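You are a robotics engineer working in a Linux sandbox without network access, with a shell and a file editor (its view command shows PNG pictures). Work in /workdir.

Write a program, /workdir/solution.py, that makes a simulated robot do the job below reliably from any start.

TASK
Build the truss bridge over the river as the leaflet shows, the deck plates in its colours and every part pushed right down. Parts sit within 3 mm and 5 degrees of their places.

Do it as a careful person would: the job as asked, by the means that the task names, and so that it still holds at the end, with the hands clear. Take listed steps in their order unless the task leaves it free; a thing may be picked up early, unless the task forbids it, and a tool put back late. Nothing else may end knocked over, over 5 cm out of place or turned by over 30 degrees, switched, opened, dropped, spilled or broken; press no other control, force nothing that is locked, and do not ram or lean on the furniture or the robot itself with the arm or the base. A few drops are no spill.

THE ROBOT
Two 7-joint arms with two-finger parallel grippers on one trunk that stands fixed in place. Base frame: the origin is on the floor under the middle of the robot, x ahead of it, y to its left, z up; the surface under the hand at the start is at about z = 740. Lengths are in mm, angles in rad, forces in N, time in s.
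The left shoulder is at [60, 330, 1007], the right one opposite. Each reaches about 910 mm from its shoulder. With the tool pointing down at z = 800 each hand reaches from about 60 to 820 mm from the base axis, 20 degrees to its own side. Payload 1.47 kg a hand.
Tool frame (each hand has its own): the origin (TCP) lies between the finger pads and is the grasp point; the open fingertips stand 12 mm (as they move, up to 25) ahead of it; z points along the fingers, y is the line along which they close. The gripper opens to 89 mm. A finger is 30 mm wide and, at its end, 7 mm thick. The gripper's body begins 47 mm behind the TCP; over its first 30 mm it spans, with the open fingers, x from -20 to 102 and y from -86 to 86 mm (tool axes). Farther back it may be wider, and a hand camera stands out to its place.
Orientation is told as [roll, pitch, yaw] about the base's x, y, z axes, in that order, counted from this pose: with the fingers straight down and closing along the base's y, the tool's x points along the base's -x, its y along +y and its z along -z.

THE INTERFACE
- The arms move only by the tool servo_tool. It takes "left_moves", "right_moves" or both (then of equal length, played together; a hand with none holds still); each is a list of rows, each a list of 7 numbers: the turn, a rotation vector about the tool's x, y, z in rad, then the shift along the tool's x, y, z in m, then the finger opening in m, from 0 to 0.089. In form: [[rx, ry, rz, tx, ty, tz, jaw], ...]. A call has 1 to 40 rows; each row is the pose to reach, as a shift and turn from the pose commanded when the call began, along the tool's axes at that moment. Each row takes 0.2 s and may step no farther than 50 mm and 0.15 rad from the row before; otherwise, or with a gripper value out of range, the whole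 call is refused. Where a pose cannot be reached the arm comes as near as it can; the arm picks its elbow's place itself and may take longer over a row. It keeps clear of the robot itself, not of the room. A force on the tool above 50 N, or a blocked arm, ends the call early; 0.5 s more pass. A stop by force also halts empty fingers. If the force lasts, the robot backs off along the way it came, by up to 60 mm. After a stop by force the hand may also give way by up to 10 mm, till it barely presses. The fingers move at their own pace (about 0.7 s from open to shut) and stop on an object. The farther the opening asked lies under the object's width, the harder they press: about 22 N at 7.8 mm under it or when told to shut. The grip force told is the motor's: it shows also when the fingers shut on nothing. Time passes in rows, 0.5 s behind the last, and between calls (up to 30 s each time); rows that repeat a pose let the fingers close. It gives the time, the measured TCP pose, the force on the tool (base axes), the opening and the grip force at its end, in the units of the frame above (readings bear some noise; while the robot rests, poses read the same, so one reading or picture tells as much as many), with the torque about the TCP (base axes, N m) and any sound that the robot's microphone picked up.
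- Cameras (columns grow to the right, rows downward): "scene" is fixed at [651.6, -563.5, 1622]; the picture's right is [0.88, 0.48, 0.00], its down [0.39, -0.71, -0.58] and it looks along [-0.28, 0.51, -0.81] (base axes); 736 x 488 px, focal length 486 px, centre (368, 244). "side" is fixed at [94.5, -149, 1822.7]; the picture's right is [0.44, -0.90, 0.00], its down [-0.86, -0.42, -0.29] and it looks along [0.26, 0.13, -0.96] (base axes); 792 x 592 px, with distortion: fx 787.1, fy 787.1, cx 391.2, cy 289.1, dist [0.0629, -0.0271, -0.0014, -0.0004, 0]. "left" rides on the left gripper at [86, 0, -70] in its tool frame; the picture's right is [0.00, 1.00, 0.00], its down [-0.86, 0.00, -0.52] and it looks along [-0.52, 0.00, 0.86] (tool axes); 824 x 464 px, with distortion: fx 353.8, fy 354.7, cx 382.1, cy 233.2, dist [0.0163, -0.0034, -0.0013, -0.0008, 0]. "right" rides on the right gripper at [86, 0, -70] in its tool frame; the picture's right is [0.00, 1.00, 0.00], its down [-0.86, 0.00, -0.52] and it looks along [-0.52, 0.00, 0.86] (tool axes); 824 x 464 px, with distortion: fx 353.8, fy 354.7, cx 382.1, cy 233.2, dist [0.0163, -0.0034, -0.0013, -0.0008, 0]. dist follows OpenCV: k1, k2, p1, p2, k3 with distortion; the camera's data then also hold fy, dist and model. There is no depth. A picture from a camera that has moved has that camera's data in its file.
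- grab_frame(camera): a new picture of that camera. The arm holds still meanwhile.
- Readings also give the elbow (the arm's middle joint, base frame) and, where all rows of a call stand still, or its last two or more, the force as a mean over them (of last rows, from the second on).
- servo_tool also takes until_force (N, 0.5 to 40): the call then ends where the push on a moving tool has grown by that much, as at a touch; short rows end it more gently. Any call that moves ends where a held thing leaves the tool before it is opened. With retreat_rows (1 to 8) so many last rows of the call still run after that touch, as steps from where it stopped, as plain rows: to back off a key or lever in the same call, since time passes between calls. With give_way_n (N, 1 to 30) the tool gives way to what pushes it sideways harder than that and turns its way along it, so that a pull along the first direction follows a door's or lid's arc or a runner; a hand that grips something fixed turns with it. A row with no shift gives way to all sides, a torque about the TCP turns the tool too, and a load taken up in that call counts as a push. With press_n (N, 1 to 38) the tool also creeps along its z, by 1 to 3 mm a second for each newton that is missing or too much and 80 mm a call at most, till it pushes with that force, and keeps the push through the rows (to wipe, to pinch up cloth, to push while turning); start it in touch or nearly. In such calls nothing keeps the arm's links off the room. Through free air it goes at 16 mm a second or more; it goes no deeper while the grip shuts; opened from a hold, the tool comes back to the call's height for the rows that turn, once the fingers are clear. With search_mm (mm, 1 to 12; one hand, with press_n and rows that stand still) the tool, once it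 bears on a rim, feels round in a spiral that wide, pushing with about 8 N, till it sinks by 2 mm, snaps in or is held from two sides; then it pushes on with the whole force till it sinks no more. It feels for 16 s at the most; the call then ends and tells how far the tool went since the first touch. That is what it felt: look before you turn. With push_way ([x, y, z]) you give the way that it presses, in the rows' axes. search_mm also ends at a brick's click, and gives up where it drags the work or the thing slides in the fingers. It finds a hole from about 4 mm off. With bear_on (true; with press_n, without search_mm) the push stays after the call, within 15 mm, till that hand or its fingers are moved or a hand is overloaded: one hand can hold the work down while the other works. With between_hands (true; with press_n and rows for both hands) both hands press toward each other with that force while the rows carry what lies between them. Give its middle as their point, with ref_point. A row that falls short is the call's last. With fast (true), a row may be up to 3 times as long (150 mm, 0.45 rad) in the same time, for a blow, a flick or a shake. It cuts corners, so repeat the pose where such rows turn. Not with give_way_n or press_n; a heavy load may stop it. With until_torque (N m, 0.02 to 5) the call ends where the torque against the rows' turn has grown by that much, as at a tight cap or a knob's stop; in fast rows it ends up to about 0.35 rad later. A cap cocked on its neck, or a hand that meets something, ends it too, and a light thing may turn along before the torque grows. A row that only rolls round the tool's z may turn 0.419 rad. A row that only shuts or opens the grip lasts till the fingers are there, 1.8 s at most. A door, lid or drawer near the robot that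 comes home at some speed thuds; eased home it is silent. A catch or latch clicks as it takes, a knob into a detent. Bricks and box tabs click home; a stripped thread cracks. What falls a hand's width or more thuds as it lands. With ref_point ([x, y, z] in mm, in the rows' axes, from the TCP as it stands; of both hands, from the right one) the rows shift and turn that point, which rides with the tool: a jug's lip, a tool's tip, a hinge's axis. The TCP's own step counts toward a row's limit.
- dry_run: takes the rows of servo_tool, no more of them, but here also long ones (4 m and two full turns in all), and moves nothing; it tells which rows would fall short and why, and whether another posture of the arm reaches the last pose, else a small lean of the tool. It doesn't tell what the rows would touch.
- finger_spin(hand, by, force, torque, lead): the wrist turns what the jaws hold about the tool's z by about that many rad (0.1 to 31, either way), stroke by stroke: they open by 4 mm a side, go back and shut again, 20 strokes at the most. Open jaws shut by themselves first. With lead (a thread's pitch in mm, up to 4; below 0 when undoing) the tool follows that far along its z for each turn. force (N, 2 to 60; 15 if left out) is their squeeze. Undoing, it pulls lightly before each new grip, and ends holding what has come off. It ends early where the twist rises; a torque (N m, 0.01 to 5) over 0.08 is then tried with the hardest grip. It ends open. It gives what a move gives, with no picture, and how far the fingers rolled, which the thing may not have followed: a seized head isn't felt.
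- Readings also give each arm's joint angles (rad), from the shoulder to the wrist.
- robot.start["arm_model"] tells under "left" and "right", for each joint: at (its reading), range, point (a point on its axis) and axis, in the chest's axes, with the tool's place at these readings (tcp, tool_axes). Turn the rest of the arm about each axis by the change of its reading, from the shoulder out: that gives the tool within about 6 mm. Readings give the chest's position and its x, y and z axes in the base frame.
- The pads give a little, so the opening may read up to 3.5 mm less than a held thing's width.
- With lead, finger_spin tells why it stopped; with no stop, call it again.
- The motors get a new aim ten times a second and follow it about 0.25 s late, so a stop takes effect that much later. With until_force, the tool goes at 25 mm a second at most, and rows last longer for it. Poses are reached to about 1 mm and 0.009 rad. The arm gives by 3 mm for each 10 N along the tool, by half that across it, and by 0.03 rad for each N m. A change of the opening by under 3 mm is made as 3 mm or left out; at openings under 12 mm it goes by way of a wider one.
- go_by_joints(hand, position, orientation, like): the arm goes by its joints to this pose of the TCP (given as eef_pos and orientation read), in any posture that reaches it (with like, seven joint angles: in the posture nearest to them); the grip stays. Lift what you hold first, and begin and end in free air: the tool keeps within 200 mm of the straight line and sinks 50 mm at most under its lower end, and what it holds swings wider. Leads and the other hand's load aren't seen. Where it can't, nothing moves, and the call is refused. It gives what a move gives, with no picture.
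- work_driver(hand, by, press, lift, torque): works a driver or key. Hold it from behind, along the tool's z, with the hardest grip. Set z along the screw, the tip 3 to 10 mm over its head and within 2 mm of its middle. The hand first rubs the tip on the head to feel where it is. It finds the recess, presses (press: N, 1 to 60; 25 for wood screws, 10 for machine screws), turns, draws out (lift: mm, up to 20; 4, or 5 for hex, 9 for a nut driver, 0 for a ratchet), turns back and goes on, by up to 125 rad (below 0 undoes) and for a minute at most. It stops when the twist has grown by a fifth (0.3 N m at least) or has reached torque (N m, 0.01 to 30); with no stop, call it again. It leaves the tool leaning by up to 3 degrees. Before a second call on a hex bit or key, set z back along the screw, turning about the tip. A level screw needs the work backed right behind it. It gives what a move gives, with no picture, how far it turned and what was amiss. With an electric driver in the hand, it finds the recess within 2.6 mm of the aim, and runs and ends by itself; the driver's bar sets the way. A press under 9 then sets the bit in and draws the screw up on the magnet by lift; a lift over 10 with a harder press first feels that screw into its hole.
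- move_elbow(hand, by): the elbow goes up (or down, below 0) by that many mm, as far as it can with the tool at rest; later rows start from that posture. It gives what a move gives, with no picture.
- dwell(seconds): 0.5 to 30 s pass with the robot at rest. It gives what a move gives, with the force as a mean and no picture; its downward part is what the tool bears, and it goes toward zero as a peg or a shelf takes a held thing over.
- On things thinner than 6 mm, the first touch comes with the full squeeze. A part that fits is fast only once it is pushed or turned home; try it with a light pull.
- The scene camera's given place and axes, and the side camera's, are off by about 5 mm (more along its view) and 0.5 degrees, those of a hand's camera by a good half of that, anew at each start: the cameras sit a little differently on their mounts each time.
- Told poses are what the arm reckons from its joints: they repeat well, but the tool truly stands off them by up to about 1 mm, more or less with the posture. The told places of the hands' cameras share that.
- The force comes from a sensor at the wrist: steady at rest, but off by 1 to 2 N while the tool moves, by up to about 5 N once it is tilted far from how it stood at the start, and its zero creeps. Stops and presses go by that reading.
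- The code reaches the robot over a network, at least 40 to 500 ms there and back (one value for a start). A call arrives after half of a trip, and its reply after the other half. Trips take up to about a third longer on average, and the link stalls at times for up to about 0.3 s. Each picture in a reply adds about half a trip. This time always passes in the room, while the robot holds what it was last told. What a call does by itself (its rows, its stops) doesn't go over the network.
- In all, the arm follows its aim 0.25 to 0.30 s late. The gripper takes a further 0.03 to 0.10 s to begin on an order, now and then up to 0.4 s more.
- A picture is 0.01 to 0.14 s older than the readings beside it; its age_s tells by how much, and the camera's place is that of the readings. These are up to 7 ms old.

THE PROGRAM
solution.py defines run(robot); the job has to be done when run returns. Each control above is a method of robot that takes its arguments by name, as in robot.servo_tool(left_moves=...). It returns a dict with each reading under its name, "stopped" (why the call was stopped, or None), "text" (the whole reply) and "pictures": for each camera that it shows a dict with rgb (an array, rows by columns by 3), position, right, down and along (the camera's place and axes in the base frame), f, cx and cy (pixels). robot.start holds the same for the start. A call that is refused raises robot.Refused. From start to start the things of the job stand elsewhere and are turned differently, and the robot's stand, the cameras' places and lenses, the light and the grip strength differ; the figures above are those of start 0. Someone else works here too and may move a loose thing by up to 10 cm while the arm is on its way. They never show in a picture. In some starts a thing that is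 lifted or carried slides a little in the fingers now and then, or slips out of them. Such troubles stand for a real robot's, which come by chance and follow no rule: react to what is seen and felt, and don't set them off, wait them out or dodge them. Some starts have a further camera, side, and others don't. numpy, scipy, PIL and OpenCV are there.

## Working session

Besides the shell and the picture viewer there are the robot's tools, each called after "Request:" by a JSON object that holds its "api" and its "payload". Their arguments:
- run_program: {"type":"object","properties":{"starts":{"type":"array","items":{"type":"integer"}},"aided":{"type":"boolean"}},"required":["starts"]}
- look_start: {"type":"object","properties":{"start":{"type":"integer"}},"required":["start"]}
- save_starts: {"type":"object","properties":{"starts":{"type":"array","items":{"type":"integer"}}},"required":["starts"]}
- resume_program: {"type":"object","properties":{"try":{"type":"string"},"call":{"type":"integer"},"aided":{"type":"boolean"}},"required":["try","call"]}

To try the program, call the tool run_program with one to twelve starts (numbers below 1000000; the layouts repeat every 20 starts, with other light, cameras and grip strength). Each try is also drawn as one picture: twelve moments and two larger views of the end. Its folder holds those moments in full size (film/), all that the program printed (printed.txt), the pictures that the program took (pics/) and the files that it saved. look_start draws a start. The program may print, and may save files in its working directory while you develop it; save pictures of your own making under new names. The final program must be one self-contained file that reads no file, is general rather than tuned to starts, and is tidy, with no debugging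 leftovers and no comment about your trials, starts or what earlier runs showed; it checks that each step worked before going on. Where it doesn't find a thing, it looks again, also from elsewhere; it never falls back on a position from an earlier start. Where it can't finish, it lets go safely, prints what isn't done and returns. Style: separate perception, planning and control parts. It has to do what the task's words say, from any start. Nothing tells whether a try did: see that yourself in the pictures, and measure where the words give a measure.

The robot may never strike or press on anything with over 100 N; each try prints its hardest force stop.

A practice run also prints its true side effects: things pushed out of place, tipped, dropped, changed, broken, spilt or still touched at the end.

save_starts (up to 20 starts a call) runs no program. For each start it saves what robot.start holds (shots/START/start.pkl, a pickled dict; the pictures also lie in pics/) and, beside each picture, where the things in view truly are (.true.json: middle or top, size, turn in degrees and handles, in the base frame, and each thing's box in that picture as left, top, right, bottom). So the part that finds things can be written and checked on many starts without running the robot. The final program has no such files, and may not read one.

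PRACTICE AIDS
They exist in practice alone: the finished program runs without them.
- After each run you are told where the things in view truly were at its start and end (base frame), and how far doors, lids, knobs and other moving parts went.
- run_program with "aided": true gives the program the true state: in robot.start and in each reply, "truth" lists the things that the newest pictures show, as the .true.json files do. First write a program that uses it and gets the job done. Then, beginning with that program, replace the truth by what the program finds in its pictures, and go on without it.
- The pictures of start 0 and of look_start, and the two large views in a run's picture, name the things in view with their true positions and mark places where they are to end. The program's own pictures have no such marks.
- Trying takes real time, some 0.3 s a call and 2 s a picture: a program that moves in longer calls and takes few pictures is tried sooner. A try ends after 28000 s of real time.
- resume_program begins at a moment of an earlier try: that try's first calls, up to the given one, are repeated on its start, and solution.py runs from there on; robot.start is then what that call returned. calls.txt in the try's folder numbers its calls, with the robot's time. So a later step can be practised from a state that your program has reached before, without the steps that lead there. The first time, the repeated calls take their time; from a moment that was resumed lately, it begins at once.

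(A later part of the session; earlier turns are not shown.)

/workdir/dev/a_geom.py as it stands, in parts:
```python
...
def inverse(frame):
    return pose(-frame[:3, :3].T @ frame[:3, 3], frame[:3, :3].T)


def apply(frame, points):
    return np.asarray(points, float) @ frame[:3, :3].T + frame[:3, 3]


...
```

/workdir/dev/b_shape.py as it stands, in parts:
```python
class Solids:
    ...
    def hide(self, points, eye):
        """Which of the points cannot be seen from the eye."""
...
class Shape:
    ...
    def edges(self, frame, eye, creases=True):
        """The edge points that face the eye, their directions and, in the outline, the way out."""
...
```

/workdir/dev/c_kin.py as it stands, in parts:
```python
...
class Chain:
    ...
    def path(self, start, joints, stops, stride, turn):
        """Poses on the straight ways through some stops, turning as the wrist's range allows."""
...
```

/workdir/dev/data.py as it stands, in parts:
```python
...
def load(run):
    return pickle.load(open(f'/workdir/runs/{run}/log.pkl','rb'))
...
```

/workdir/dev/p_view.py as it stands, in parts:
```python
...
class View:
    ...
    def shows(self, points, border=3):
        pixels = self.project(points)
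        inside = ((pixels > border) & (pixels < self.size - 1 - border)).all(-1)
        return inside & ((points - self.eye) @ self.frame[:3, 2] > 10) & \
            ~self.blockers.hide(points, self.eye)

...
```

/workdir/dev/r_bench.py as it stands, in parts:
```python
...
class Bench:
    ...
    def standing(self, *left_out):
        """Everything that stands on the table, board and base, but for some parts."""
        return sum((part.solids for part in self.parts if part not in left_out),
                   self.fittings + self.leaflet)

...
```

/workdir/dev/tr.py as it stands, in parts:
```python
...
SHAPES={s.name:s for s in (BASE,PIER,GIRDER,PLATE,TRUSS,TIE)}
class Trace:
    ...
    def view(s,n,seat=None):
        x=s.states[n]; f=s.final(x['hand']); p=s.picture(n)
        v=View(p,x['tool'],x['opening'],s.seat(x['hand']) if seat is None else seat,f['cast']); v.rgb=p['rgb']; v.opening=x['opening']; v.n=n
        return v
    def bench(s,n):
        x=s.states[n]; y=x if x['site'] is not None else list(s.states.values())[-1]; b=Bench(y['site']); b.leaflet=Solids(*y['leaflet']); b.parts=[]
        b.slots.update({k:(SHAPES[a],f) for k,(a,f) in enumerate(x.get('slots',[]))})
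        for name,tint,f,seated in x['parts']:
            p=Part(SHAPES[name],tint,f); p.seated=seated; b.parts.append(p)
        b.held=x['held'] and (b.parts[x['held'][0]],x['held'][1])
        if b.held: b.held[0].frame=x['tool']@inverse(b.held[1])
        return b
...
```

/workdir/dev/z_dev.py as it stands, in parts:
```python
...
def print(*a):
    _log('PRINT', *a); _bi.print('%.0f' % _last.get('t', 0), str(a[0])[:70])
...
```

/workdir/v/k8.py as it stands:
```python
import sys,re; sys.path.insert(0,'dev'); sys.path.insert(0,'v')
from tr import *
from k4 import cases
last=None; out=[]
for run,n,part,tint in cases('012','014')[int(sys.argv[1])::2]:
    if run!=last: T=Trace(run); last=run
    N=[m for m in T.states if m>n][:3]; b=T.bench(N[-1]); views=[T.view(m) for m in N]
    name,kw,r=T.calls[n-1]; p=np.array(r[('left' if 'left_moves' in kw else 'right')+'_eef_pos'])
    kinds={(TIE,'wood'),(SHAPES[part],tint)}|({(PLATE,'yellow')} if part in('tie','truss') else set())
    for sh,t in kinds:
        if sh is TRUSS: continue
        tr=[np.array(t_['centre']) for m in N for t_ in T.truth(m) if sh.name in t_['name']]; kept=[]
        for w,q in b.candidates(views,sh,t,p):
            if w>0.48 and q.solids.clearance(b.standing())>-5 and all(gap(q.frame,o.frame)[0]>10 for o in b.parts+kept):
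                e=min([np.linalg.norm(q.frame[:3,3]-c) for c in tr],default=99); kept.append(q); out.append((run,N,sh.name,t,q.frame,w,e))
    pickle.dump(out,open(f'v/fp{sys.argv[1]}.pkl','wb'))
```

```bash
cd /workdir && cat v/k4.py dev/tr.py dev/z_dev.py; cat > v/k9.py <<'EOF'
import sys,pickle; sys.path.insert(0,'dev'); sys.path.insert(0,'v')
from tr import *
out=pickle.load(open('v/fp0.pkl','rb'))+pickle.load(open('v/fp1.pkl','rb'))
out.sort(key=lambda r:(r[0],r[1])); last=None
for run,N,name,t,frame,w,e in out:
    if run!=last: T=Trace(run); last=run
    b=T.bench(N[-1]); views=[T.view(m) for m in N]; sh=SHAPES[name]; bl=b.standing()
    vis=[]
    for v in views:
        pts,_,_=sh.edges(frame,v.eye)
        vis.append((v.shows(pts)&~bl.hide(pts,v.eye)).mean() if len(pts) else 0)
    loc=apply(inverse(b.site),frame[:3,3])
    print(run,N[0],name,t,np.round(loc),'up',np.round(frame[2,:3],2),'w %.2f e %.0f'%(w,e),'vis',np.round(vis,2),'OK' if e<6 else '')
EOF
export OMP_NUM_THREADS=1 OPENBLAS_NUM_THREADS=1; timeout 500 python v/k9.py
```

```text
import sys,re; sys.path.insert(0,'dev')
from tr import *
def cases(lo='012',hi='999'):
    out=[]
    for d in sorted(glob.glob('runs/0[0-9][0-9]_start*/trace.pkl')):
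        run=d.split('/')[1]
        if run in('013_start210',) or not lo<run<hi: continue
        L=open(f'runs/{run}/out.txt').read().split('\n')
        for l in L:
            m=re.search(r'Move (\w+) (\w+) (\w+) at',l)
            if m: tint,part=m.group(2),m.group(3)
            if 'left the tool' in l and 'STOP' in l: out.append((run,int(l.split()[1][1:]),part,tint))
    return out
if __name__=='__main__':
 last=None
 for run,n,part,tint in cases()[int(sys.argv[1])::2]:
    if len(sys.argv)>2 and part not in sys.argv[2:]: continue
    if run!=last: T=Trace(run); last=run
    N=[m for m in T.states if m>n][:3]; b=T.bench(N[-1]); views=[T.view(m) for m in N]; sh=SHAPES[part]
    name,kw,r=T.calls[n-1]; p=np.array(r[('left' if 'left_moves' in kw else 'right')+'_eef_pos'])
    tr=[np.array(c) for c in {tuple(t['centre']) for m in N for t in T.truth(m) if part in t['name']} if all(np.linalg.norm(q.frame[:3,3]-c)>9 for q in b.parts)]
    tr.sort(key=lambda c:np.linalg.norm(c-p))
    t0=time.time(); R=b.candidates(views,sh,tint,p); t1=time.time()
    res=[(w,min([np.linalg.norm(q.frame[:3,3]-t) for t in tr],default=99)) for w,q in R]
    good=[x for x in res if x[1]<6.5]; bad=[x for x in res if x[1]>=6.5]; fmt=lambda x:'%.2f(e%.0f)'%x
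    print(run[-3:],n,part,'%.0fs'%(t1-t0),tr and apply(inverse(b.site),tr[0]).round(),'good',good and fmt(max(good)),'bad',bad and fmt(max(bad)),flush=True)
# offline access to traces:  from tr import *;  T=Trace('009_start101')
import sys,os,glob,pickle,numpy as np,cv2,time
sys.path.insert(0,'/workdir/dev'); sys.path.insert(0,'/workdir')
from data import code,draw,draw_solids,G,true_pose,NAME
from mont import mont
exec(code('a_geom','b_shape','b_kit','p_view','q_find','r_bench','c_kin','e_plan','d_ctl','g_build'),globals()); G.update(globals())
np.set_printoptions(precision=2,suppress=True,linewidth=190)
SHAPES={s.name:s for s in (BASE,PIER,GIRDER,PLATE,TRUSS,TIE)}
class Trace:
    def __init__(s,run):
        s.dir=f'/workdir/runs/{run}'; s.start,s.calls,st=pickle.load(open(s.dir+'/trace.pkl','rb')); s.states={x['call']:x for x in st}
        s.files=sorted([f for f in glob.glob(s.dir+'/pics/*.png') if not os.path.basename(f).startswith('000')],key=lambda f:int(os.path.basename(f).split('_')[0]))
        s.file=dict(zip(s.states,s.files))
    def picture(s,n):
        p=dict(next(iter(s.calls[n-1][2]['pictures'].values()))); p['rgb']=cv2.imread(s.file[n])[:,:,::-1]; return p
    def truth(s,n): return s.calls[n-1][2].get('truth') or []
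    def final(s,hand): return [x for x in s.states.values() if x['hand']==hand][-1]
    def seat(s,hand):
        f=s.final(hand)
        if 'seat' in f: return f['seat']
        if hand not in s.__dict__:
            N=[n for n in s.states if s.states[n]['hand']==hand][:5]; p=s.picture(N[0])
            seat=inverse(s.states[N[0]]['tool'])@pose(p['position'],Rotation.from_matrix(np.array([p[k] for k in('right','down','along')]).T).as_matrix())
            s.__dict__[hand]=calibrate([s.view(n,seat) for n in N[1:]],seat,list(s.states.values())[-1]['site'])
        return s.__dict__[hand][0]
    def view(s,n,seat=None):
        x=s.states[n]; f=s.final(x['hand']); p=s.picture(n)
        v=View(p,x['tool'],x['opening'],s.seat(x['hand']) if seat is None else seat,f['cast']); v.rgb=p['rgb']; v.opening=x['opening']; v.n=n
        return v
    def bench(s,n):
        x=s.states[n]; y=x if x['site'] is not None else list(s.states.values())[-1]; b=Bench(y['site']); b.leaflet=Solids(*y['leaflet']); b.parts=[]
        b.slots.update({k:(SHAPES[a],f) for k,(a,f) in enumerate(x.get('slots',[]))})
        for name,tint,f,seated in x['parts']:
            p=Part(SHAPES[name],tint,f); p.seated=seated; b.parts.append(p)
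        b.held=x['held'] and (b.parts[x['held'][0]],x['held'][1])
        if b.held: b.held[0].frame=x['tool']@inverse(b.held[1])
        return b
    def chains(s):
        S=s.start; return {h:Chain(S['arm_model'][h],pose(S['chest position'],np.array(S['chest axes']).T)) for h in HANDS}
    def show(s,n,k=1,marks=True):
        v=s.view(n); b=s.bench(n)
        im=draw(v,[(p.shape,p.frame) for p in b.parts]+[(BASE,b.site)] if marks else [],k,blockers=b.standing().grown(-0.3))
        cv2.putText(im,f'#{n}',(5,18),0,0.6,(0,255,255),2); return im
if __name__=='__main__':   # tr.py run marks cols scale n...
    T=Trace(sys.argv[1]); mont([T.show(int(n),float(sys.argv[4]),sys.argv[2]=='1') for n in sys.argv[5:]],'/workdir/v/a.png',int(sys.argv[3]))


# ---- development tracing (not part of the final program) ----
import pickle as _pk, time as _time, traceback as _tb, builtins as _bi
np.set_printoptions(precision=1, suppress=True, linewidth=200)
_out = None; _B = [None]; _last = {}; _calls = []; _states = []
def _log(*a):
    global _out
    if _out is None: _out = open(_OUT, 'w')
    _bi.print('%6.1f' % _last.get('t', 0), '#%d' % len(_calls), *a, file=_out, flush=True)
def print(*a):
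    _log('PRINT', *a); _bi.print('%.0f' % _last.get('t', 0), str(a[0])[:70])
_OUT = 'out.txt'
_DROPS = {}; _armed = []; _dropped = []; _rng = []
def _arm_drop(s, move):
    if not _rng: _rng.append(np.random.default_rng(int(1000 * abs(s.arms['left'].cast[0] + s.arms['right'].seat[0, 3])) % 99991))
    r, name = _rng[0], move.part.shape.name; _armed.clear()
    if r.random() < _DROPS.get(name, 0) and _dropped.count(name) < (2 if name in ('plate', 'tie') else 1): _armed.extend([0 if r.random() < 0.12 else 1, r.random(), name, move.width])
def _sabotage(k):
    if not _armed or not _B[0].held: return False
    key = [a for a in k if a.endswith('_moves')][0]; rows = k[key]
    if np.abs(np.array(rows)[:, :6]).max() < 1e-4: return False
    if _armed[0]: _armed[0] -= 1; return False
    cut = int(_armed[1] * len(rows)); wide = min(89, _armed[3] + 14) / 1000
    k[key] = rows[:cut] + [[*rows[min(cut + i, len(rows) - 1)][:6], wide] for i in (0, 1, 2)]
    k[key] = k[key][:40]; _log('DROP', _armed[2], cut, 'of', len(rows)); _dropped.append(_armed[2]); _armed.clear(); return True
class _Robot:
    def __init__(s, r): s.r = r; s.start = r.start; s.Refused = r.Refused
    def __getattr__(s, n):
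        def call(**k):
            dropping = n == 'servo_tool' and _sabotage(k)
            try:
                rep = getattr(s.r, n)(**k)
                if dropping: rep['stopped'] = 'INJECTED: the held thing left the tool; the commanded pose is now the measured one'
            except s.Refused as e:
                _calls.append((n, k, str(e))); _log('REFUSED', n, e); raise
            light = dict(rep); light['pictures'] = {c: {a: b for a, b in p.items() if a != 'rgb'} for c, p in (rep.get('pictures') or {}).items()}
            _calls.append((n, k, light)); _last.update(rep)
            if rep.get('stopped') and 'changed by as much' not in rep['stopped']: _log('   STOP', rep['stopped'][:150])
            for l in rep.get('text', '').split('\n'):
                if n != 'grab_frame' and l and not l.startswith(('left_', 'right_', 'chest', 't:', 'truth', 'stopped', 'stops so', 'left joints', 'right joints', 'head pan')): _log('   TXT', l[:170])
            return rep
        return call
_NAMES = {'base': 'river base', 'pier': 'bridge pier', 'girder': 'pegged girder', 'plate': 'deck plate', 'truss': 'side truss', 'tie': 'notched tie'}
def _centre(shape, frame):
    c = shape.solids.corners().reshape(-1, 3); return apply(frame, (c.min(0) + c.max(0)) / 2)
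def _err(part, frame=None):
    frame = part.frame if frame is None else frame
    T = [t for t in _last.get('truth') or [] if t['name'] == _NAMES[part.shape.name]]
    c = _centre(part.shape, frame); s = '%s %s at %s tilt %.1f' % (part.tint, part.shape.name, c, np.degrees(np.arccos(np.clip(frame[2, 2], -1, 1))))
    if T:
        t = min(T, key=lambda t: np.linalg.norm(t['centre'] - c)); s += ' | err %s truetilt %s' % (c - t['centre'], t['tilt'])
    return s
def _wrap(cls, name, after=None, before=None):
    old = getattr(cls, name)
    def new(self, *a, **k):
        if before: before(self, *a, **k)
        t0 = _time.process_time(); r = old(self, *a, **k); _last['cpu'] = _time.process_time() - t0
        if after: after(self, r, *a, **k)
        return r
    setattr(cls, name, new)
_cr = []
_credit = credit
def credit(*a, **k):
    c = _credit(*a, **k); _cr.append(c); return c
def _clear(*a, **k): _cr.clear()
def _best(): return '%.2f' % max(_cr, default=0)
def _snap(arm, view):
    b = _B[0]
    _states.append(dict(call=len(_calls), hand=arm.hand, seat=arm.seat, cast=arm.cast, tool=arm.pose, opening=arm.opening, site=b.bench and b.bench.site, leaflet=b.bench and (b.bench.leaflet.frames, b.bench.leaflet.halves),
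                        held=b.held and (b.bench.parts.index(b.held[0]), b.held[1]),
                        slots=[(k.name, f) for k, f in b.bench.slots.values()] if b.bench else [], parts=[(p.shape.name, p.tint, p.frame, p.seated) for p in (b.bench.parts if b.bench else [])]))
_wrap(Arm, 'look', _snap)
_wrap(Arm, 'raise_elbow', lambda s, r: np.abs(_last['j'] - s.joints).max() > 0.02 and _log('   elbow', np.round(_last['j'], 2).tolist(), np.round(s.joints, 2).tolist()), lambda s: _last.update(j=s.joints))
_wrap(Bench, 'confirm', lambda s, r, v, p, reach: _log('  confirm', r, _best(), _err(p)), _clear)
_wrap(Bench, 'follow', lambda s, r, v, p, *a: _log('  follow', r, _best(), _err(p)), _clear)
_wrap(Bench, 'follow_seated', lambda s, r, v, p, h: _log('   seated', _err(p)))
_wrap(Bench, 'candidates', lambda s, r, v, sh, t, th: _log('  candidates', sh.name, t, th is not None, '%.0fs' % _last['cpu'], [('%.2f' % c, p.frame[:3, 3].round().tolist()) for c, p in r[:6]]))
_wrap(Bench, 'update', lambda s, r, *a, **k: [_log('  known', _err(p)) for p in s.loose()])
_wrap(Builder, 'calibrate_camera', lambda s, r, arm, *a: _log('cal', arm.hand, r[:3, 3], arm.seat[:3, 3], (100 * arm.cast).round()))
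_wrap(Builder, 'read_leaflet', lambda s, r, v: _log('leaflet', r, s.bench.leaflet.frames[0, :3, 3]))
_wrap(Builder, 'lower', lambda s, r, t: _log('  lowered %.1f' % r, 'F', _last[s.arm.hand + '_wrist_force'], 'off', (s.arm.pose - t @ s.held[1])[:3, 3], np.degrees(rotvec(s.arm.pose[:3, :3] @ (t @ s.held[1])[:3, :3].T))))
_wrap(Arm, 'press', lambda s, r, f, p, **k: _log('  pressed', k, s.pose[:3, 3] - _last['p0'], 'F', _last[s.hand + '_wrist_force']), lambda s, *a, **k: _last.update(p0=s.pose[:3, 3]))
_wrap(Place, 'seats_well', lambda s, r, f, *a: _log('  seats', r, [(apply(f @ s.turned_like(f), q) - apply(s.goal(), q)).round(1).tolist() for _, q in s.seats]))
def _move(s, m, *a):
    _log(type(m).__name__, m.hand, _err(m.part), 'pick', m.pick[:3, 3], m.pick[:3, 2].round(2).tolist(), 'jaw %.0f' % m.jaw, getattr(m, 'place', None) and m.place.name)
_wrap(Builder, 'approach', None, _move)
_wrap(Builder, 'pick_up', lambda s, r, m: _log('  picked', s.arm.opening, _last[s.arm.hand + '_finger_force'], 'to', m.target[:3, 3]))
_wrap(Builder, 'pick_up', None, _arm_drop)
_wrap(Builder, 'feel_height', lambda s, r, arm, site: _log('felt %.1f (seen %.1f)' % (r[2, 3], site[2, 3])))
_calibrate = calibrate
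def calibrate(views, seat, frame):
    r = _calibrate(views, seat, frame); _log('support %.2f' % r[0]); return r
_wrap(Builder, '__init__', lambda s, r, robot: _B.__setitem__(0, s))
_run = run
def run(robot):
    t0 = _time.process_time()
    try: _run(_Robot(robot))
    except Exception:
        _log(_tb.format_exc()); _bi.print(_tb.format_exc()[-600:])
    finally:
        _log('cpu %.0f' % (_time.process_time() - t0))
        if _OUT == 'out.txt':
            start = dict(robot.start); start['pictures'] = {}
            _pk.dump((start, _calls, _states), open('trace.pkl', 'wb'))
012_start114 47 pier wood [188.  12.  25.] up [-0.08 -0.04  1.  ] w 0.60 e 5 vis [1. 1. 1.] OK
012_start114 47 tie wood [  0. 114.  -2.] up [ 0.   -0.53  0.85] w 0.67 e 289 vis [0.83 0.06 0.  ] 
012_start114 47 tie wood [-122.  -93.   -0.] up [ 0.05  0.99 -0.14] w 0.52 e 118 vis [0.   0.   0.76] 
012_start114 47 tie wood [ 21. 115.   1.] up [-0. -0.  1.] w 0.51 e 275 vis [0.42 0.05 0.  ] 
012_start115 68 pier wood [352. 307.  -2.] up [ 0. -1.  0.] w 0.54 e 2 vis [0.56 0.9  0.81] OK
012_start115 402 tie wood [-283.  158.    1.] up [-0. -0.  1.] w 0.76 e 2 vis [1. 1. 1.] OK
012_start115 402 tie wood [-24.   6.  13.] up [0. 1. 0.] w 0.69 e 123 vis [0.   0.22 0.12] 
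012_start115 402 tie wood [-6.  8. 15.] up [ 0. -0.  1.] w 0.66 e 131 vis [0.   0.21 0.18] 
012_start119 47 pier wood [-354.  371.   -1.] up [0. 1. 0.] w 0.61 e 2 vis [0.36 0.82 0.89] OK
012_start125 93 girder wood [ -20. -137.   -4.] up [-0.    0.39  0.92] w 0.67 e 2 vis [1. 1. 1.] OK
013_start200 74 pier wood [277.  85.  22.] up [-0. -0.  1.] w 0.72 e 1 vis [1. 1. 1.] OK
013_start200 74 tie wood [ 14. 180.  -1.] up [-0.01  1.    0.01] w 0.78 e 288 vis [0.16 0.   0.  ] 
013_start200 108 girder wood [  -0. -100.   -2.] up [ 0. -0.  1.] w 0.81 e 4 vis [1. 1. 1.] OK
013_start200 108 tie wood [-22. 178.   1.] up [-0.   -0.99 -0.17] w 0.54 e 276 vis [0.11 0.13 0.  ] 
013_start200 143 plate blue [-323.   40.   -2.] up [ 0. -0. -1.] w 0.71 e 0 vis [1. 1. 1.] OK
013_start200 329 plate yellow [-51. -40.  12.] up [-0. -0.  1.] w 0.59 e 65 vis [0.   0.   0.13] 
013_start200 329 plate yellow [-59.  -0.  71.] up [-0. -0.  1.] w 0.51 e 11 vis [0.57 0.   0.43] 
013_start201 93 tie wood [-51. 117.   5.] up [ 0.11 -0.98  0.19] w 0.53 e 225 vis [0.69 0.23 0.  ] 
013_start201 93 girder wood [   3. -105.   -2.] up [-0.  0.  1.] w 0.86 e 4 vis [1.   1.   0.99] OK
013_start201 208 plate red [-307.  118.   -2.] up [ 0. -0.  1.] w 0.86 e 1 vis [1. 1. 1.] OK
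013_start201 222 tie wood [-13. 103.   1.] up [-0.01  0.07  1.  ] w 0.52 e 249 vis [0.   0.04 0.48] 
013_start201 222 plate red [-306.  118.   -2.] up [-0.  0.  1.] w 0.89 e 1 vis [1. 1. 1.] OK
013_start202 117 plate blue [-107.  -72.    6.] up [ 0.28 -0.11  0.95] w 0.74 e 1 vis [1.   1.   0.76] OK
013_start202 117 tie wood [-27.  14.  15.] up [-0.  0.  1.] w 0.51 e 201 vis [0.31 0.   0.25] 
013_start202 197 plate yellow [399. -34.  -7.] up [-0.28 -0.01  0.96] w 0.82 e 1 vis [1. 1. 1.] OK
013_start202 275 tie wood [35. 31. 16.] up [-0.06  0.08  1.  ] w 0.52 e 266 vis [0.   0.03 1.  ] 
013_start202 275 tie wood [47. 31. 15.] up [0. 0. 1.] w 0.49 e 278 vis [0.   0.   0.91] 
013_start203 250 plate yellow [-56.  -3.  27.] up [-0.77 -0.18 -0.61] w 0.69 e 37 vis [0.15 0.   0.11] 
013_start203 325 tie wood [113.  79.  -1.] up [0. 1. 0.] w 0.75 e 1 vis [0.28 1.   1.  ] OK
013_start203 340 tie wood [-218.  -51.    1.] up [-0. -0.  1.] w 0.80 e 1 vis [1. 1. 1.] OK
013_start203 340 tie wood [-28.   4.  15.] up [0. 0. 1.] w 0.70 e 119 vis [0.21 0.   0.  ] 
013_start203 340 tie wood [ 38. -37.  13.] up [ 0. -1.  0.] w 0.56 e 138 vis [0.56 0.   0.12] 
013_start204 321 tie wood [-254.  -65.   -1.] up [ 0.  1. -0.] w 0.81 e 0 vis [1. 1. 1.] OK
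013_start204 358 tie wood [198. -87.  -1.] up [-0.  1.  0.] w 0.81 e 1 vis [1. 1. 1.] OK
013_start204 358 tie wood [-131.  -80.   -1.] up [ 0. -1.  0.] w 0.71 e 124 vis [0.52 0.   0.24] 
013_start205 54 pier wood [-264.  195.    6.] up [-0.12 -0.98 -0.16] w 0.75 e 1 vis [1. 1. 1.] OK
013_start205 185 plate blue [148.  79.   4.] up [-0.23 -0.    0.97] w 0.77 e 1 vis [0.8  0.92 0.96] OK
013_start205 185 tie wood [22. -2. 20.] up [0.03 0.96 0.29] w 0.67 e 230 vis [0.   0.   0.24] 
013_start205 185 tie wood [-22. 116.   0.] up [ 0.   -0.15  0.99] w 0.62 e 172 vis [0.38 0.23 0.34] 
013_start205 185 tie wood [34. -0. 23.] up [ 0.18 -0.93 -0.32] w 0.53 e 241 vis [0.08 0.   0.16] 
013_start205 357 tie wood [-193.   83.    1.] up [-0. -0.  1.] w 0.81 e 1 vis [1. 1. 1.] OK
013_start205 357 tie wood [21. 13. 15.] up [-0. -0.  1.] w 0.53 e 224 vis [0.   0.12 0.01] 
013_start205 417 tie wood [  70. -136.  -10.] up [0. 0. 1.] w 0.49 e 192 vis [0.24 0.93 0.  ] 
013_start208 138 plate blue [254.  95.   9.] up [-0.16  0.32  0.93] w 0.83 e 1 vis [1. 1. 1.] OK
013_start208 138 plate blue [137. 200.  27.] up [ 0.03  0.87 -0.49] w 0.52 e 158 vis [0.15 0.99 0.85] 
013_start208 138 plate blue [-40.  35.  12.] up [-0.  0.  1.] w 0.50 e 62 vis [0.13 0.02 0.82] 
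013_start208 138 tie wood [11.  8. 15.] up [0. 0. 1.] w 0.89 e 229 vis [0.   0.   0.21] 
013_start208 347 tie wood [38. -5. 15.] up [-0.  0. -1.] w 0.70 e 146 vis [0.12 0.   0.  ] 
013_start208 347 tie wood [-8. 15. 13.] up [-0.  1. -0.] w 0.68 e 125 vis [0.   0.   0.25] 
013_start208 347 tie wood [-52.   3. 131.] up [ 0. -0.  1.] w 0.60 e 1 vis [1. 1. 1.] OK
013_start208 362 plate yellow [-18.   3.  23.] up [ 0.04  0.23 -0.97] w 0.69 e 39 vis [0.16 0.   0.32] 
013_start208 362 tie wood [-9. 20. 15.] up [-0.01  0.25  0.97] w 0.83 e 124 vis [0.   0.01 0.7 ] 
013_start208 362 tie wood [-72. -11. 133.] up [-0.    1.    0.02] w 0.73 e 1 vis [1. 1. 1.] OK
013_start212 95 girder wood [ -2. -93.   5.] up [ 0.16  0.06 -0.98] w 0.76 e 4 vis [0.95 1.   1.  ] OK
013_start212 173 tie wood [ 46. 193. -12.] up [-0.02  0.88 -0.48] w 0.64 e 345 vis [0.37 0.27 0.  ] 
013_start212 173 tie wood [ 53. 173.   3.] up [0.01 0.59 0.81] w 0.55 e 337 vis [0.18 0.23 0.  ] 
013_start212 208 tie wood [ 16. 176.   3.] up [ 0.05 -0.49  0.87] w 0.72 e 311 vis [0.07 0.19 0.  ] 
013_start213 221 tie wood [ 82. 193. -10.] up [-0. -0. -1.] w 0.53 e 272 vis [0.16 0.   0.15] 
013_start213 221 plate red [-253.  -33.   14.] up [-0.04  0.    1.  ] w 0.67 e 1 vis [0.97 0.97 0.91] OK
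```

```bash
cd /workdir && pkill -f k8.py; export OMP_NUM_THREADS=1 OPENBLAS_NUM_THREADS=1; cat v/fin.py; python v/fin.py 013; python v/fin.py 012
```

```text
import sys; sys.path.insert(0,'/workdir/dev')
from tr import *
NOM={'bridge pier':[(0,y,785) for y in(-105,105)],'pegged girder':[(0,0,814)],'deck plate':[(0,y,820) for y in PLATE_PLACES],'side truss':[(x,0,839) for x in(-31,31)],'notched tie':[(0,y,882) for y in TIE_PLACES]}
for run in sorted(sum((glob.glob(f'runs/{p}_start*') for p in sys.argv[1:]),[])):
    T=Trace(run[5:]); bases=[]; last={}
    for n in T.states:
        for t in T.truth(n):
            if t['name']=='river base':
                b=(*t['centre'][:2],t['yaw'])
                if not bases or bases[-1][1]!=b: bases.append((n,b))
    B=np.array([*bases[0][1][:2],0])
    for n in T.states:
        for t in T.truth(n):
            for k,p in enumerate(NOM.get(t['name'],[])):
                d=t['centre']-B-p
                if np.abs(d).max()<6: last[t['name'],k]=d[:2].astype(int).tolist()
    print(run[5:],'base',[(n,np.subtract(b,bases[0][1]).astype(int).tolist()) for n,b in bases[1:]],*[name.split()[1][:2]+str([last.get((name,k)) for k in range(len(NOM[name]))]).replace(' ','').replace('],[',' ').replace('[','').replace(']','') for name in NOM])
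013_start200 base [(57, [1, 1, 0]), (92, [0, 1, 0]), (164, [1, 1, 0]), (297, [1, -1, 0]), (299, [0, 1, 0]), (304, [0, -1, 0]), (387, [0, 1, 0])] pi0,0 0,0 gi0,1 pl0,1 0,1 0,1 0,1 0,0 0,0 tr0,0 0,1 ti0,0 0,0 0,0
013_start201 base [(58, [-1, 0, 0]), (61, [0, 0, 0]), (129, [0, -1, 0]), (150, [0, 0, 0]), (245, [0, -1, 0]), (267, [0, 0, 0]), (307, [0, -1, 0])] pi0,0 1,-1 gi1,0 pl1,0 1,0 1,0 2,0 2,0 2,0 tr1,-1,None tiNone,None,None
013_start202 base [(57, [1, 1, 0]), (78, [1, 0, 0]), (155, [1, 1, 0])] pi1,1 1,1 gi2,2 pl2,2 2,2 2,2 2,2 3,2 2,1 tr1,0,None tiNone,None,None
013_start203 base [(57, [1, -1, 0]), (77, [0, -1, 0]), (80, [0, 0, 0]), (156, [0, -1, 0]), (190, [0, 0, 0]), (306, [0, -1, 0])] pi1,-1 1,-1 gi1,0 pl1,1 1,0 2,1 2,0 2,0 1,0 tr1,0 1,0 ti1,-1 1,0 1,0
013_start204 base [(184, [1, 0, 0]), (469, [1, -1, 0])] pi1,-1 1,-1 gi2,0 pl2,0 2,0 2,0 2,0 2,0 2,0 tr1,0 1,0 ti1,0 2,0 2,0
013_start205 base [(152, [1, 0, 0])] pi1,0 1,0 gi2,-1 pl2,-1 2,-1 2,-2 2,-1 3,-1 2,-2 tr2,-1 2,-1 ti1,-1 2,-1 1,-1
013_start208 base [(78, [0, 1, 0])] pi1,1 0,1 gi2,1 pl2,1 2,1 2,2 2,1 1,1 1,1 tr1,0 1,1 ti0,0,None,None
013_start210 base [(98, [0, -1, 0]), (100, [-1, 1, 0]), (105, [-1, 0, 0]), (112, [0, 0, 0]), (134, [0, 1, 0]), (190, [0, 0, 0]), (192, [0, 1, 0]), (204, [-1, 1, 0]), (282, [0, -1, 0]), (284, [-1, 0, 0]), (289, [-1, 1, 0]), (329, [1, 1, 0]), (336, [0, -1, 0]), (343, [0, 1, 0]), (371, [-1, 1, 0]), (376, [-1, 0, 0]), (383, [0, -1, 0]), (390, [1, 0, 0]), (419, [1, 1, 0]), (424, [0, -1, 0]), (426, [0, 1, 0]), (431, [-1, 1, 0]), (438, [0, 1, 0]), (497, [0, -1, 0]), (499, [0, 0, 0]), (509, [-1, 1, 0]), (594, [0, 1, 0]), (596, [-1, 1, 0]), (601, [0, 1, 0]), (606, [0, 0, 0]), (636, [0, 1, 0]), (643, [1, 1, 0]), (685, [-1, 0, 0]), (687, [0, 1, 0]), (699, [0, 0, 0]), (704, [-1, 1, 0]), (733,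 [-1, 0, 0]), (735, [-1, 1, 0]), (788, [1, 1, 0]), (795, [-1, 0, 0]), (830, [0, -1, 0]), (837, [0, 0, 0]), (839, [0, 1, 0]), (844, [0, 0, 0]), (849, [0, 1, 0]), (878, [-1, 1, 0]), (880, [0, 1, 0]), (887, [-1, 1, 0]), (892, [0, 1, 0]), (927, [0, 0, 0]), (929, [0, 1, 0]), (934, [-1, -1, 0]), (936, [-1, 0, 0]), (941, [0, 1, 0]), (946, [0, 0, 0]), (976, [-1, 0, 0]), (983, [0, 0, 0]), (985, [0, 1, 0]), (990, [-1, -1, 0]), (995, [-1, 0, 0]), (1025, [-1, -1, 0]), (1032, [0, 0, 0]), (1034, [-1, 1, 0]), (1039, [0, 1, 0]), (1074, [-1, 1, 0]), (1081, [0, 1, 0]), (1088, [-1, 1, 0])] piNone,None giNone plNone,None,None,None,None,None trNone,None tiNone,None,None
013_start212 base [(57, [1, 0, 0])] pi0,0 1,0 gi2,0 plNone,None,2,0 2,0 2,0,None trNone,None tiNone,None,None
013_start213 base [(57, [0, 1, 0]), (141, [1, 1, 0]), (159, [1, -1, 0]), (205, [1, 0, 0]), (305, [1, 1, 0])] pi1,0 1,0 gi1,0 pl1,0 1,0 1,0 1,0 1,-1 1,0 tr1,1 1,0 ti1,1 1,1 1,0
013_start217 base [(78, [1, 0, 0]), (239, [0, 1, 0])] pi-1,0 1,0 gi0,0 pl-1,0 0,0 0,0 1,-1 2,-1 2,-1 tr0,0 0,0 ti0,0 1,0 1,0
013_start218 base [(80, [0, -1, 0]), (321, [1, -1, 0]), (514, [1, 0, 0])] pi1,0 1,0 gi1,0 pl2,-1 2,0 2,0 1,0 1,-1 1,-1 tr1,0 1,-1 ti1,0 1,0 0,0
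012_start111 base [(271, [1, 0, 0]), (309, [0, 0, 0]), (336, [0, 1, 0])] pi1,1 0,1 gi1,1 pl2,1 2,1 2,1 1,1 1,1 0,1 tr1,0 1,2 ti1,1 1,1 0,1
012_start113 base [(49, [1, -1, 0]), (153, [1, 0, 0]), (218, [1, -1, 0])] pi1,-1 1,-1 gi1,-2 pl2,-2 2,-2 1,-2 2,-1 2,-2 2,-2 tr1,-1 1,-1 ti1,-1 2,-2 1,-1
012_start114 base [(86, [1, 1, 0]), (381, [1, -1, 0])] pi1,0 1,0 gi2,-1 pl2,0 2,0 2,0 2,-1 1,-1 1,-1 tr1,0 1,0 ti1,0 1,1 1,0
012_start115 base [(228, [1, 0, 0]), (308, [1, 1, 0]), (328, [1, -1, 0])] pi1,-1 1,-1 gi1,-1 pl1,-1 2,-1 2,-1 2,-1 2,-1 2,-2 tr1,-1 1,-2 ti1,-1 1,-2 1,-1
012_start116 base [(69, [0, 1, 0]), (168, [1, 1, 0]), (192, [-1, 0, 0]), (222, [-1, 1, 0]), (241, [-1, 0, 0]), (361, [0, 1, 0])] pi-1,1 0,1 gi-1,2 pl-1,2 -1,2 -1,2 -1,2 -1,2 0,2 tr0,2 0,2 ti0,2 0,2 0,2
012_start117 base [(68, [0, 1, 0]), (71, [0, 0, 0]), (148, [0, 1, 0]), (234, [0, 0, 0])] pi1,0 0,0 gi1,1 pl2,1 1,1 0,1 1,0 1,0 0,1 tr0,1 0,0 ti0,0 1,0 0,0
012_start118 base [(49, [0, -1, 0]), (72, [1, -1, 0])] pi1,-1 1,-1 gi2,0 pl2,0 2,0 2,0 2,0 1,0 1,0 tr1,0 1,0 ti1,0 1,0 0,0
012_start119 base [(67, [0, 1, 0])] pi-1,1,None giNone plNone,None,None,None,None,None trNone,None tiNone,None,None
012_start121 base [(159, [1, 0, 0])] pi1,-1 0,-1 gi2,-1 pl2,-1 2,-1 2,-1 2,-1 2,-1 1,-2 tr1,-1 1,-1 ti2,-1 1,-1 1,-1
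012_start125 base [(173, [1, 0, 0]), (304, [1, -1, 0])] pi1,0 1,0 gi2,-1 pl2,-1 2,0 2,0 2,-1 2,-1 2,0 tr1,0 1,0 ti1,0 2,0 1,0
012_start126 base [(67, [-1, 0, 0]), (270, [0, 0, 0])] pi0,0 -1,1 gi-1,1 pl0,1 0,2 0,1 0,1 -1,1 -1,1 tr0,0 0,0 ti-1,0,None,0,0
012_start129 base [(50, [1, -1, 0]), (247, [0, 0, 0])] pi0,0 1,0 gi1,-1 pl0,-1 1,-1 1,-1 1,-1 1,-1 2,-1 tr0,0 0,-1 ti0,-1 1,-1 1,-1
```

```bash
cd /workdir && export OMP_NUM_THREADS=1 OPENBLAS_NUM_THREADS=1; sed -n 1,75p runs/013_start204/out.txt | cut -c1-200
```

```text
  18.0 #10 felt 758.0 (seen 757.7)
  31.1 #19 support 0.73
  31.1 #19 cal left [369.3   9.6 758. ] [ 82.9  -2.4 -63.7] [  8. -15.]
  53.8 #29 felt 758.1 (seen 757.7)
  67.0 #38 support 0.80
  67.0 #38 cal right [370.    9.9 758.1] [ 85.6   0.4 -71.6] [  4. -13.]
  77.4 #43 leaflet ['red', 'yellow', 'blue', 'blue', 'yellow', 'red'] [652.7   7.  872.1]
  77.4 #43   candidates plate blue False 1s [('0.92', [383.0, -431.0, 745.0]), ('0.86', [412.0, 386.0, 755.0])]
  77.4 #43   candidates plate yellow False 1s [('0.89', [283.0, -349.0, 756.0]), ('0.76', [305.0, 344.0, 756.0])]
  77.4 #43   candidates plate red False 1s [('0.91', [339.0, -237.0, 756.0]), ('0.85', [532.0, 387.0, 756.0]), ('0.24', [535.0, 391.0, 755.0]), ('0.14', [527.0, 397.0, 749.0])]
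  77.4 #43   candidates girder wood False 7s [('0.70', [269.0, 11.0, 756.0])]
  77.4 #43   candidates pier wood False 13s [('0.79', [540.0, -243.0, 780.0]), ('0.67', [318.0, 288.0, 780.0]), ('0.63', [540.0, -243.0, 780.0]), ('0.57', [318.0, 288.0, 780.0]), ('0.35', [323.0, 208.
  77.4 #43   candidates tie wood False 10s [('0.78', [244.0, -293.0, 759.0]), ('0.70', [320.0, 228.0, 761.0]), ('0.68', [323.0, 191.0, 761.0]), ('0.67', [244.0, -293.0, 759.0]), ('0.57', [320.0, 228.0
  77.4 #43   known wood truss at [472.7  10.  798.1] tilt 0.0 | err [-0.3  0.   0.1] truetilt 0
  77.4 #43   known wood truss at [522.7  10.1 798.1] tilt 0.0 | err [-0.3  0.1  0.1] truetilt 0
  77.4 #43   known blue plate at [ 383.  -431.4  745.1] tilt 0.0 | err [ 0.  -0.4  0.1] truetilt 0
  77.4 #43   known blue plate at [411.7 385.9 754.5] tilt 2.5 | err [-0.3 -0.1 -1.5] truetilt 0
  77.4 #43   known yellow plate at [ 283.2 -349.3  756.1] tilt 0.0 | err [ 0.2 -0.3  0.1] truetilt 0
  77.4 #43   known yellow plate at [304.8 344.4 756.1] tilt 0.0 | err [-0.2 -0.6  0.1] truetilt 0
  77.4 #43   known red plate at [ 339.1 -237.   756.1] tilt 0.0 | err [0.1 0.  0.1] truetilt 0
  77.4 #43   known red plate at [531.6 386.9 756.1] tilt 0.0 | err [-0.4 -0.1  0.1] truetilt 0
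  77.4 #43   known wood girder at [268.8  10.9 760.1] tilt 0.0 | err [-0.2  0.9  0.1] truetilt 0
  77.4 #43   known wood pier at [ 540.  -243.4  779.8] tilt 2.9 | err [ 1.   0.6 -1.2] truetilt 3
  77.4 #43   known wood pier at [317.8 287.5 780.1] tilt 0.0 | err [-0.2 -0.5  0.1] truetilt 0
  77.4 #43   known wood tie at [ 244.2 -292.8  759.1] tilt 0.0 | err [0.2 0.2 0.1] truetilt 0
  77.4 #43   known wood tie at [320.2 227.8 761. ] tilt 0.9 | err [ 0.2 -0.2  2. ] truetilt 0
  77.4 #43   known wood tie at [323.  191.  760.8] tilt 0.2 | err [-0.  -0.   1.8] truetilt 0
  77.4 #43 Move left wood pier at [317.8 287.5 780.1] tilt 0.0 | err [-0.2 -0.5  0.1] truetilt 0 pick [317.8 287.5 805.8] [-0.0, 0.0, -1.0] jaw 50 the pier at (-105, 0) on the base
 110.5 #45   confirm True 0.66 wood pier at [317.  287.6 780.1] tilt 0.0 | err [-1.  -0.4  0.1] truetilt 0
 116.5 #49   follow True 0.75 wood pier at [316.6 287.3 780. ] tilt 0.2 | err [-1.4 -0.7 -0. ] truetilt 0
 118.8 #50   picked 31.9 27.7 to [369.4 114.8 785.1]
 120.0 #51    elbow [-0.44, -0.64, 0.7, 2.91, 0.55, 0.83, -0.4] [-0.13, -0.55, 0.34, 2.93, 0.26, 0.75, -0.18]
 126.2 #53   follow True 0.73 wood pier at [370.2 114.5 814.9] tilt 0.3 | err [ 0.2  0.5 -0.1] truetilt 0
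 126.2 #53    seated None base at [369.9  10.1 758.2] tilt 0.0 | err [-0.1  0.1  0.2] truetilt 0
 131.1 #55   lowered -0.2 F [-0.3, 0.0, 1.0] off [ 0.6 -0.2 -0.2] [-0.  -0.1  0.1]
 132.4 #56   pressed {} [0.1 0.  0. ] F [-3.4, 2.6, 10.1]
 132.4 #57   follow True 0.73 wood pier at [370.6 115.  785. ] tilt 0.1 | err [ 0.6 -0.  -0. ] truetilt 0
 132.4 #57   seats True [[0.8, -0.2, -0.2], [0.8, -0.2, -0.2]]
 139.1 #62   follow True 0.67 wood pier at [369.9 115.2 785.5] tilt 0.5 | err [-0.1  0.2  0.5] truetilt 0
 139.1 #62   seats True [[0.0, 0.1, 0.5], [0.0, 0.3, 0.2]]
 139.1 #62    seated wood pier at [370.  115.1 785.4] tilt 0.0 | err [0.  0.1 0.4] truetilt 0
 139.1 #62 Move right wood pier at [ 540.  -243.4  779.8] tilt 2.9 | err [ 1.   0.6 -1.2] truetilt 3 pick [ 534.9 -243.   805. ] [0.21, -0.02, -0.98] jaw 50 the pier at (105, 0) on the base
 147.0 #65   confirm True 0.85 wood pier at [ 539.1 -244.   781.1] tilt 2.7 | err [0.1 0.  0.1] truetilt 3
 153.0 #69   follow True 0.84 wood pier at [ 539.1 -244.7  780.7] tilt 2.8 | err [-0.9  0.3 -0.3] truetilt 3
 155.3 #70   picked 31.9 28.2 to [370.  -94.9 785.2]
 162.9 #73   follow True 0.79 wood pier at [370.2 -93.9 814.9] tilt 0.4 | err [ 0.2  0.1 -0.1] truetilt 1
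 162.9 #73    seated None base at [370.2  10.2 758.7] tilt 0.0 | err [0.2 0.2 0.7] truetilt 0
 167.7 #75   lowered -0.5 F [0.1, 0.4, 1.1] off [-0.1  0.4 -0.5] [-0.4 -0.1 -0.2]
 169.0 #76   pressed {} [ 0.2  0.1 -0.1] F [-3.2, -2.1, 11.4]
 169.0 #77   follow True 0.74 wood pier at [370.6 -94.5 785.2] tilt 0.4 | err [ 0.6 -0.5  0.2] truetilt 0
 169.0 #77   seats True [[0.1, 0.3, -0.5], [0.1, 0.1, -0.5]]
 175.6 #82   follow True 0.67 wood pier at [370.5 -94.5 784.5] tilt 0.0 | err [ 0.5  0.5 -0.5] truetilt 0
 175.6 #82   seats True [[0.0, 0.4, -1.2], [0.0, 0.3, -1.2]]
 175.6 #82    seated wood pier at [370.5 -94.6 784.6] tilt 0.0 | err [ 0.5  0.4 -0.4] truetilt 0
 175.6 #82 Move left wood girder at [268.8  10.9 760.1] tilt 0.0 | err [-0.2  0.9  0.1] truetilt 0 pick [268.8  10.9 776. ] [-0.0, 0.0, -1.0] jaw 55 the girder at (0, 0) on the base
 184.1 #85   confirm True 0.82 wood girder at [268.2  10.2 760.1] tilt 0.0 | err [-0.8  0.2  0.1] truetilt 0
 190.7 #89   follow True 0.84 wood girder at [267.8  10.6 760.3] tilt 0.2 | err [-1.2  0.6  0.3] truetilt 0
 193.1 #90   picked 46.1 27.3 to [370.3  10.3 810. ]
 200.6 #93   follow True 0.83 wood girder at [370.5  10.7 841. ] tilt 0.2 | err [-0.5 -1.3 -0. ] truetilt 0
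 200.6 #93    seated wood pier at [370.  115.1 785.1] tilt 0.0 | err [0.  0.1 0.1] truetilt 0
 200.6 #93    seated wood pier at [369.5 -94.8 785.1] tilt 0.0 | err [-0.5  0.2  0.1] truetilt 0
 205.6 #95   lowered 0.5 F [0.1, 0.6, 1.0] off [ 0.7 -0.6  0.5] [-0.1  0.1 -0.1]
 206.9 #96   pressed {} [ 0.1  0.  -0.1] F [-2.6, 2.4, 10.8]
 206.9 #97   follow True 0.84 wood girder at [370.5   9.6 814.5] tilt 0.2 | err [-0.5 -0.4  0.5] truetilt 0
 206.9 #97   seats True [[0.8, -0.6, 0.2], [0.6, -0.6, 0.7]]
 213.2 #102   follow True 0.75 wood girder at [371.2  10.7 815.2] tilt 1.0 | err [0.2 0.7 1.2] truetilt 0
 213.2 #102   seats True [[1.1, 0.6, 1.7], [1.4, 0.6, 0.5]]
 213.2 #102    seated wood girder at [371.2  10.7 814.8] tilt 0.0 | err [0.2 0.7 0.8] truetilt 0
 213.2 #102 Move left blue plate at [411.7 385.9 754.5] tilt 2.5 | err [-0.3 -0.1 -1.5] truetilt 0 pick [412.1 386.7 774.9] [-0.02, -0.04, -1.0] jaw 60 the blue plate at (-22, 0) on the base
 215.4 #103    elbow [-0.21, -0.37, 1.07, 2.36, 0.38, 1.0, 2.19] [0.13, -0.24, 0.77, 2.37, 0.2, 0.96, 2.34]
 219.1 #105   confirm True 0.84 blue plate at [410.5 385.1 754.7] tilt 0.8 | err [-1.5 -0.9 -1.3] truetilt 0
 219.1 #105 Move left blue plate at [410.5 385.1 754.7] tilt 0.8 | err [-1.5 -0.9 -1.3] truetilt 0 pick [410.7 385.1 775.8] [-0.01, -0.0, -1.0] jaw 68 the blue plate at (-22, 0) on the base
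 222.9 #107   confirm True 0.82 blue plate at [411.1 386.1 755. ] tilt 0.3 | err [-0.9  0.1 -1. ] truetilt 0
 228.7 #111   follow True 0.68 blue plate at [410.2 386.7 755.6] tilt 0.4 | err [-0.8  0.7 -0.4] truetilt 0
 230.8 #112   picked 49.9 28.2 to [371.3  32.7 820.8]
```

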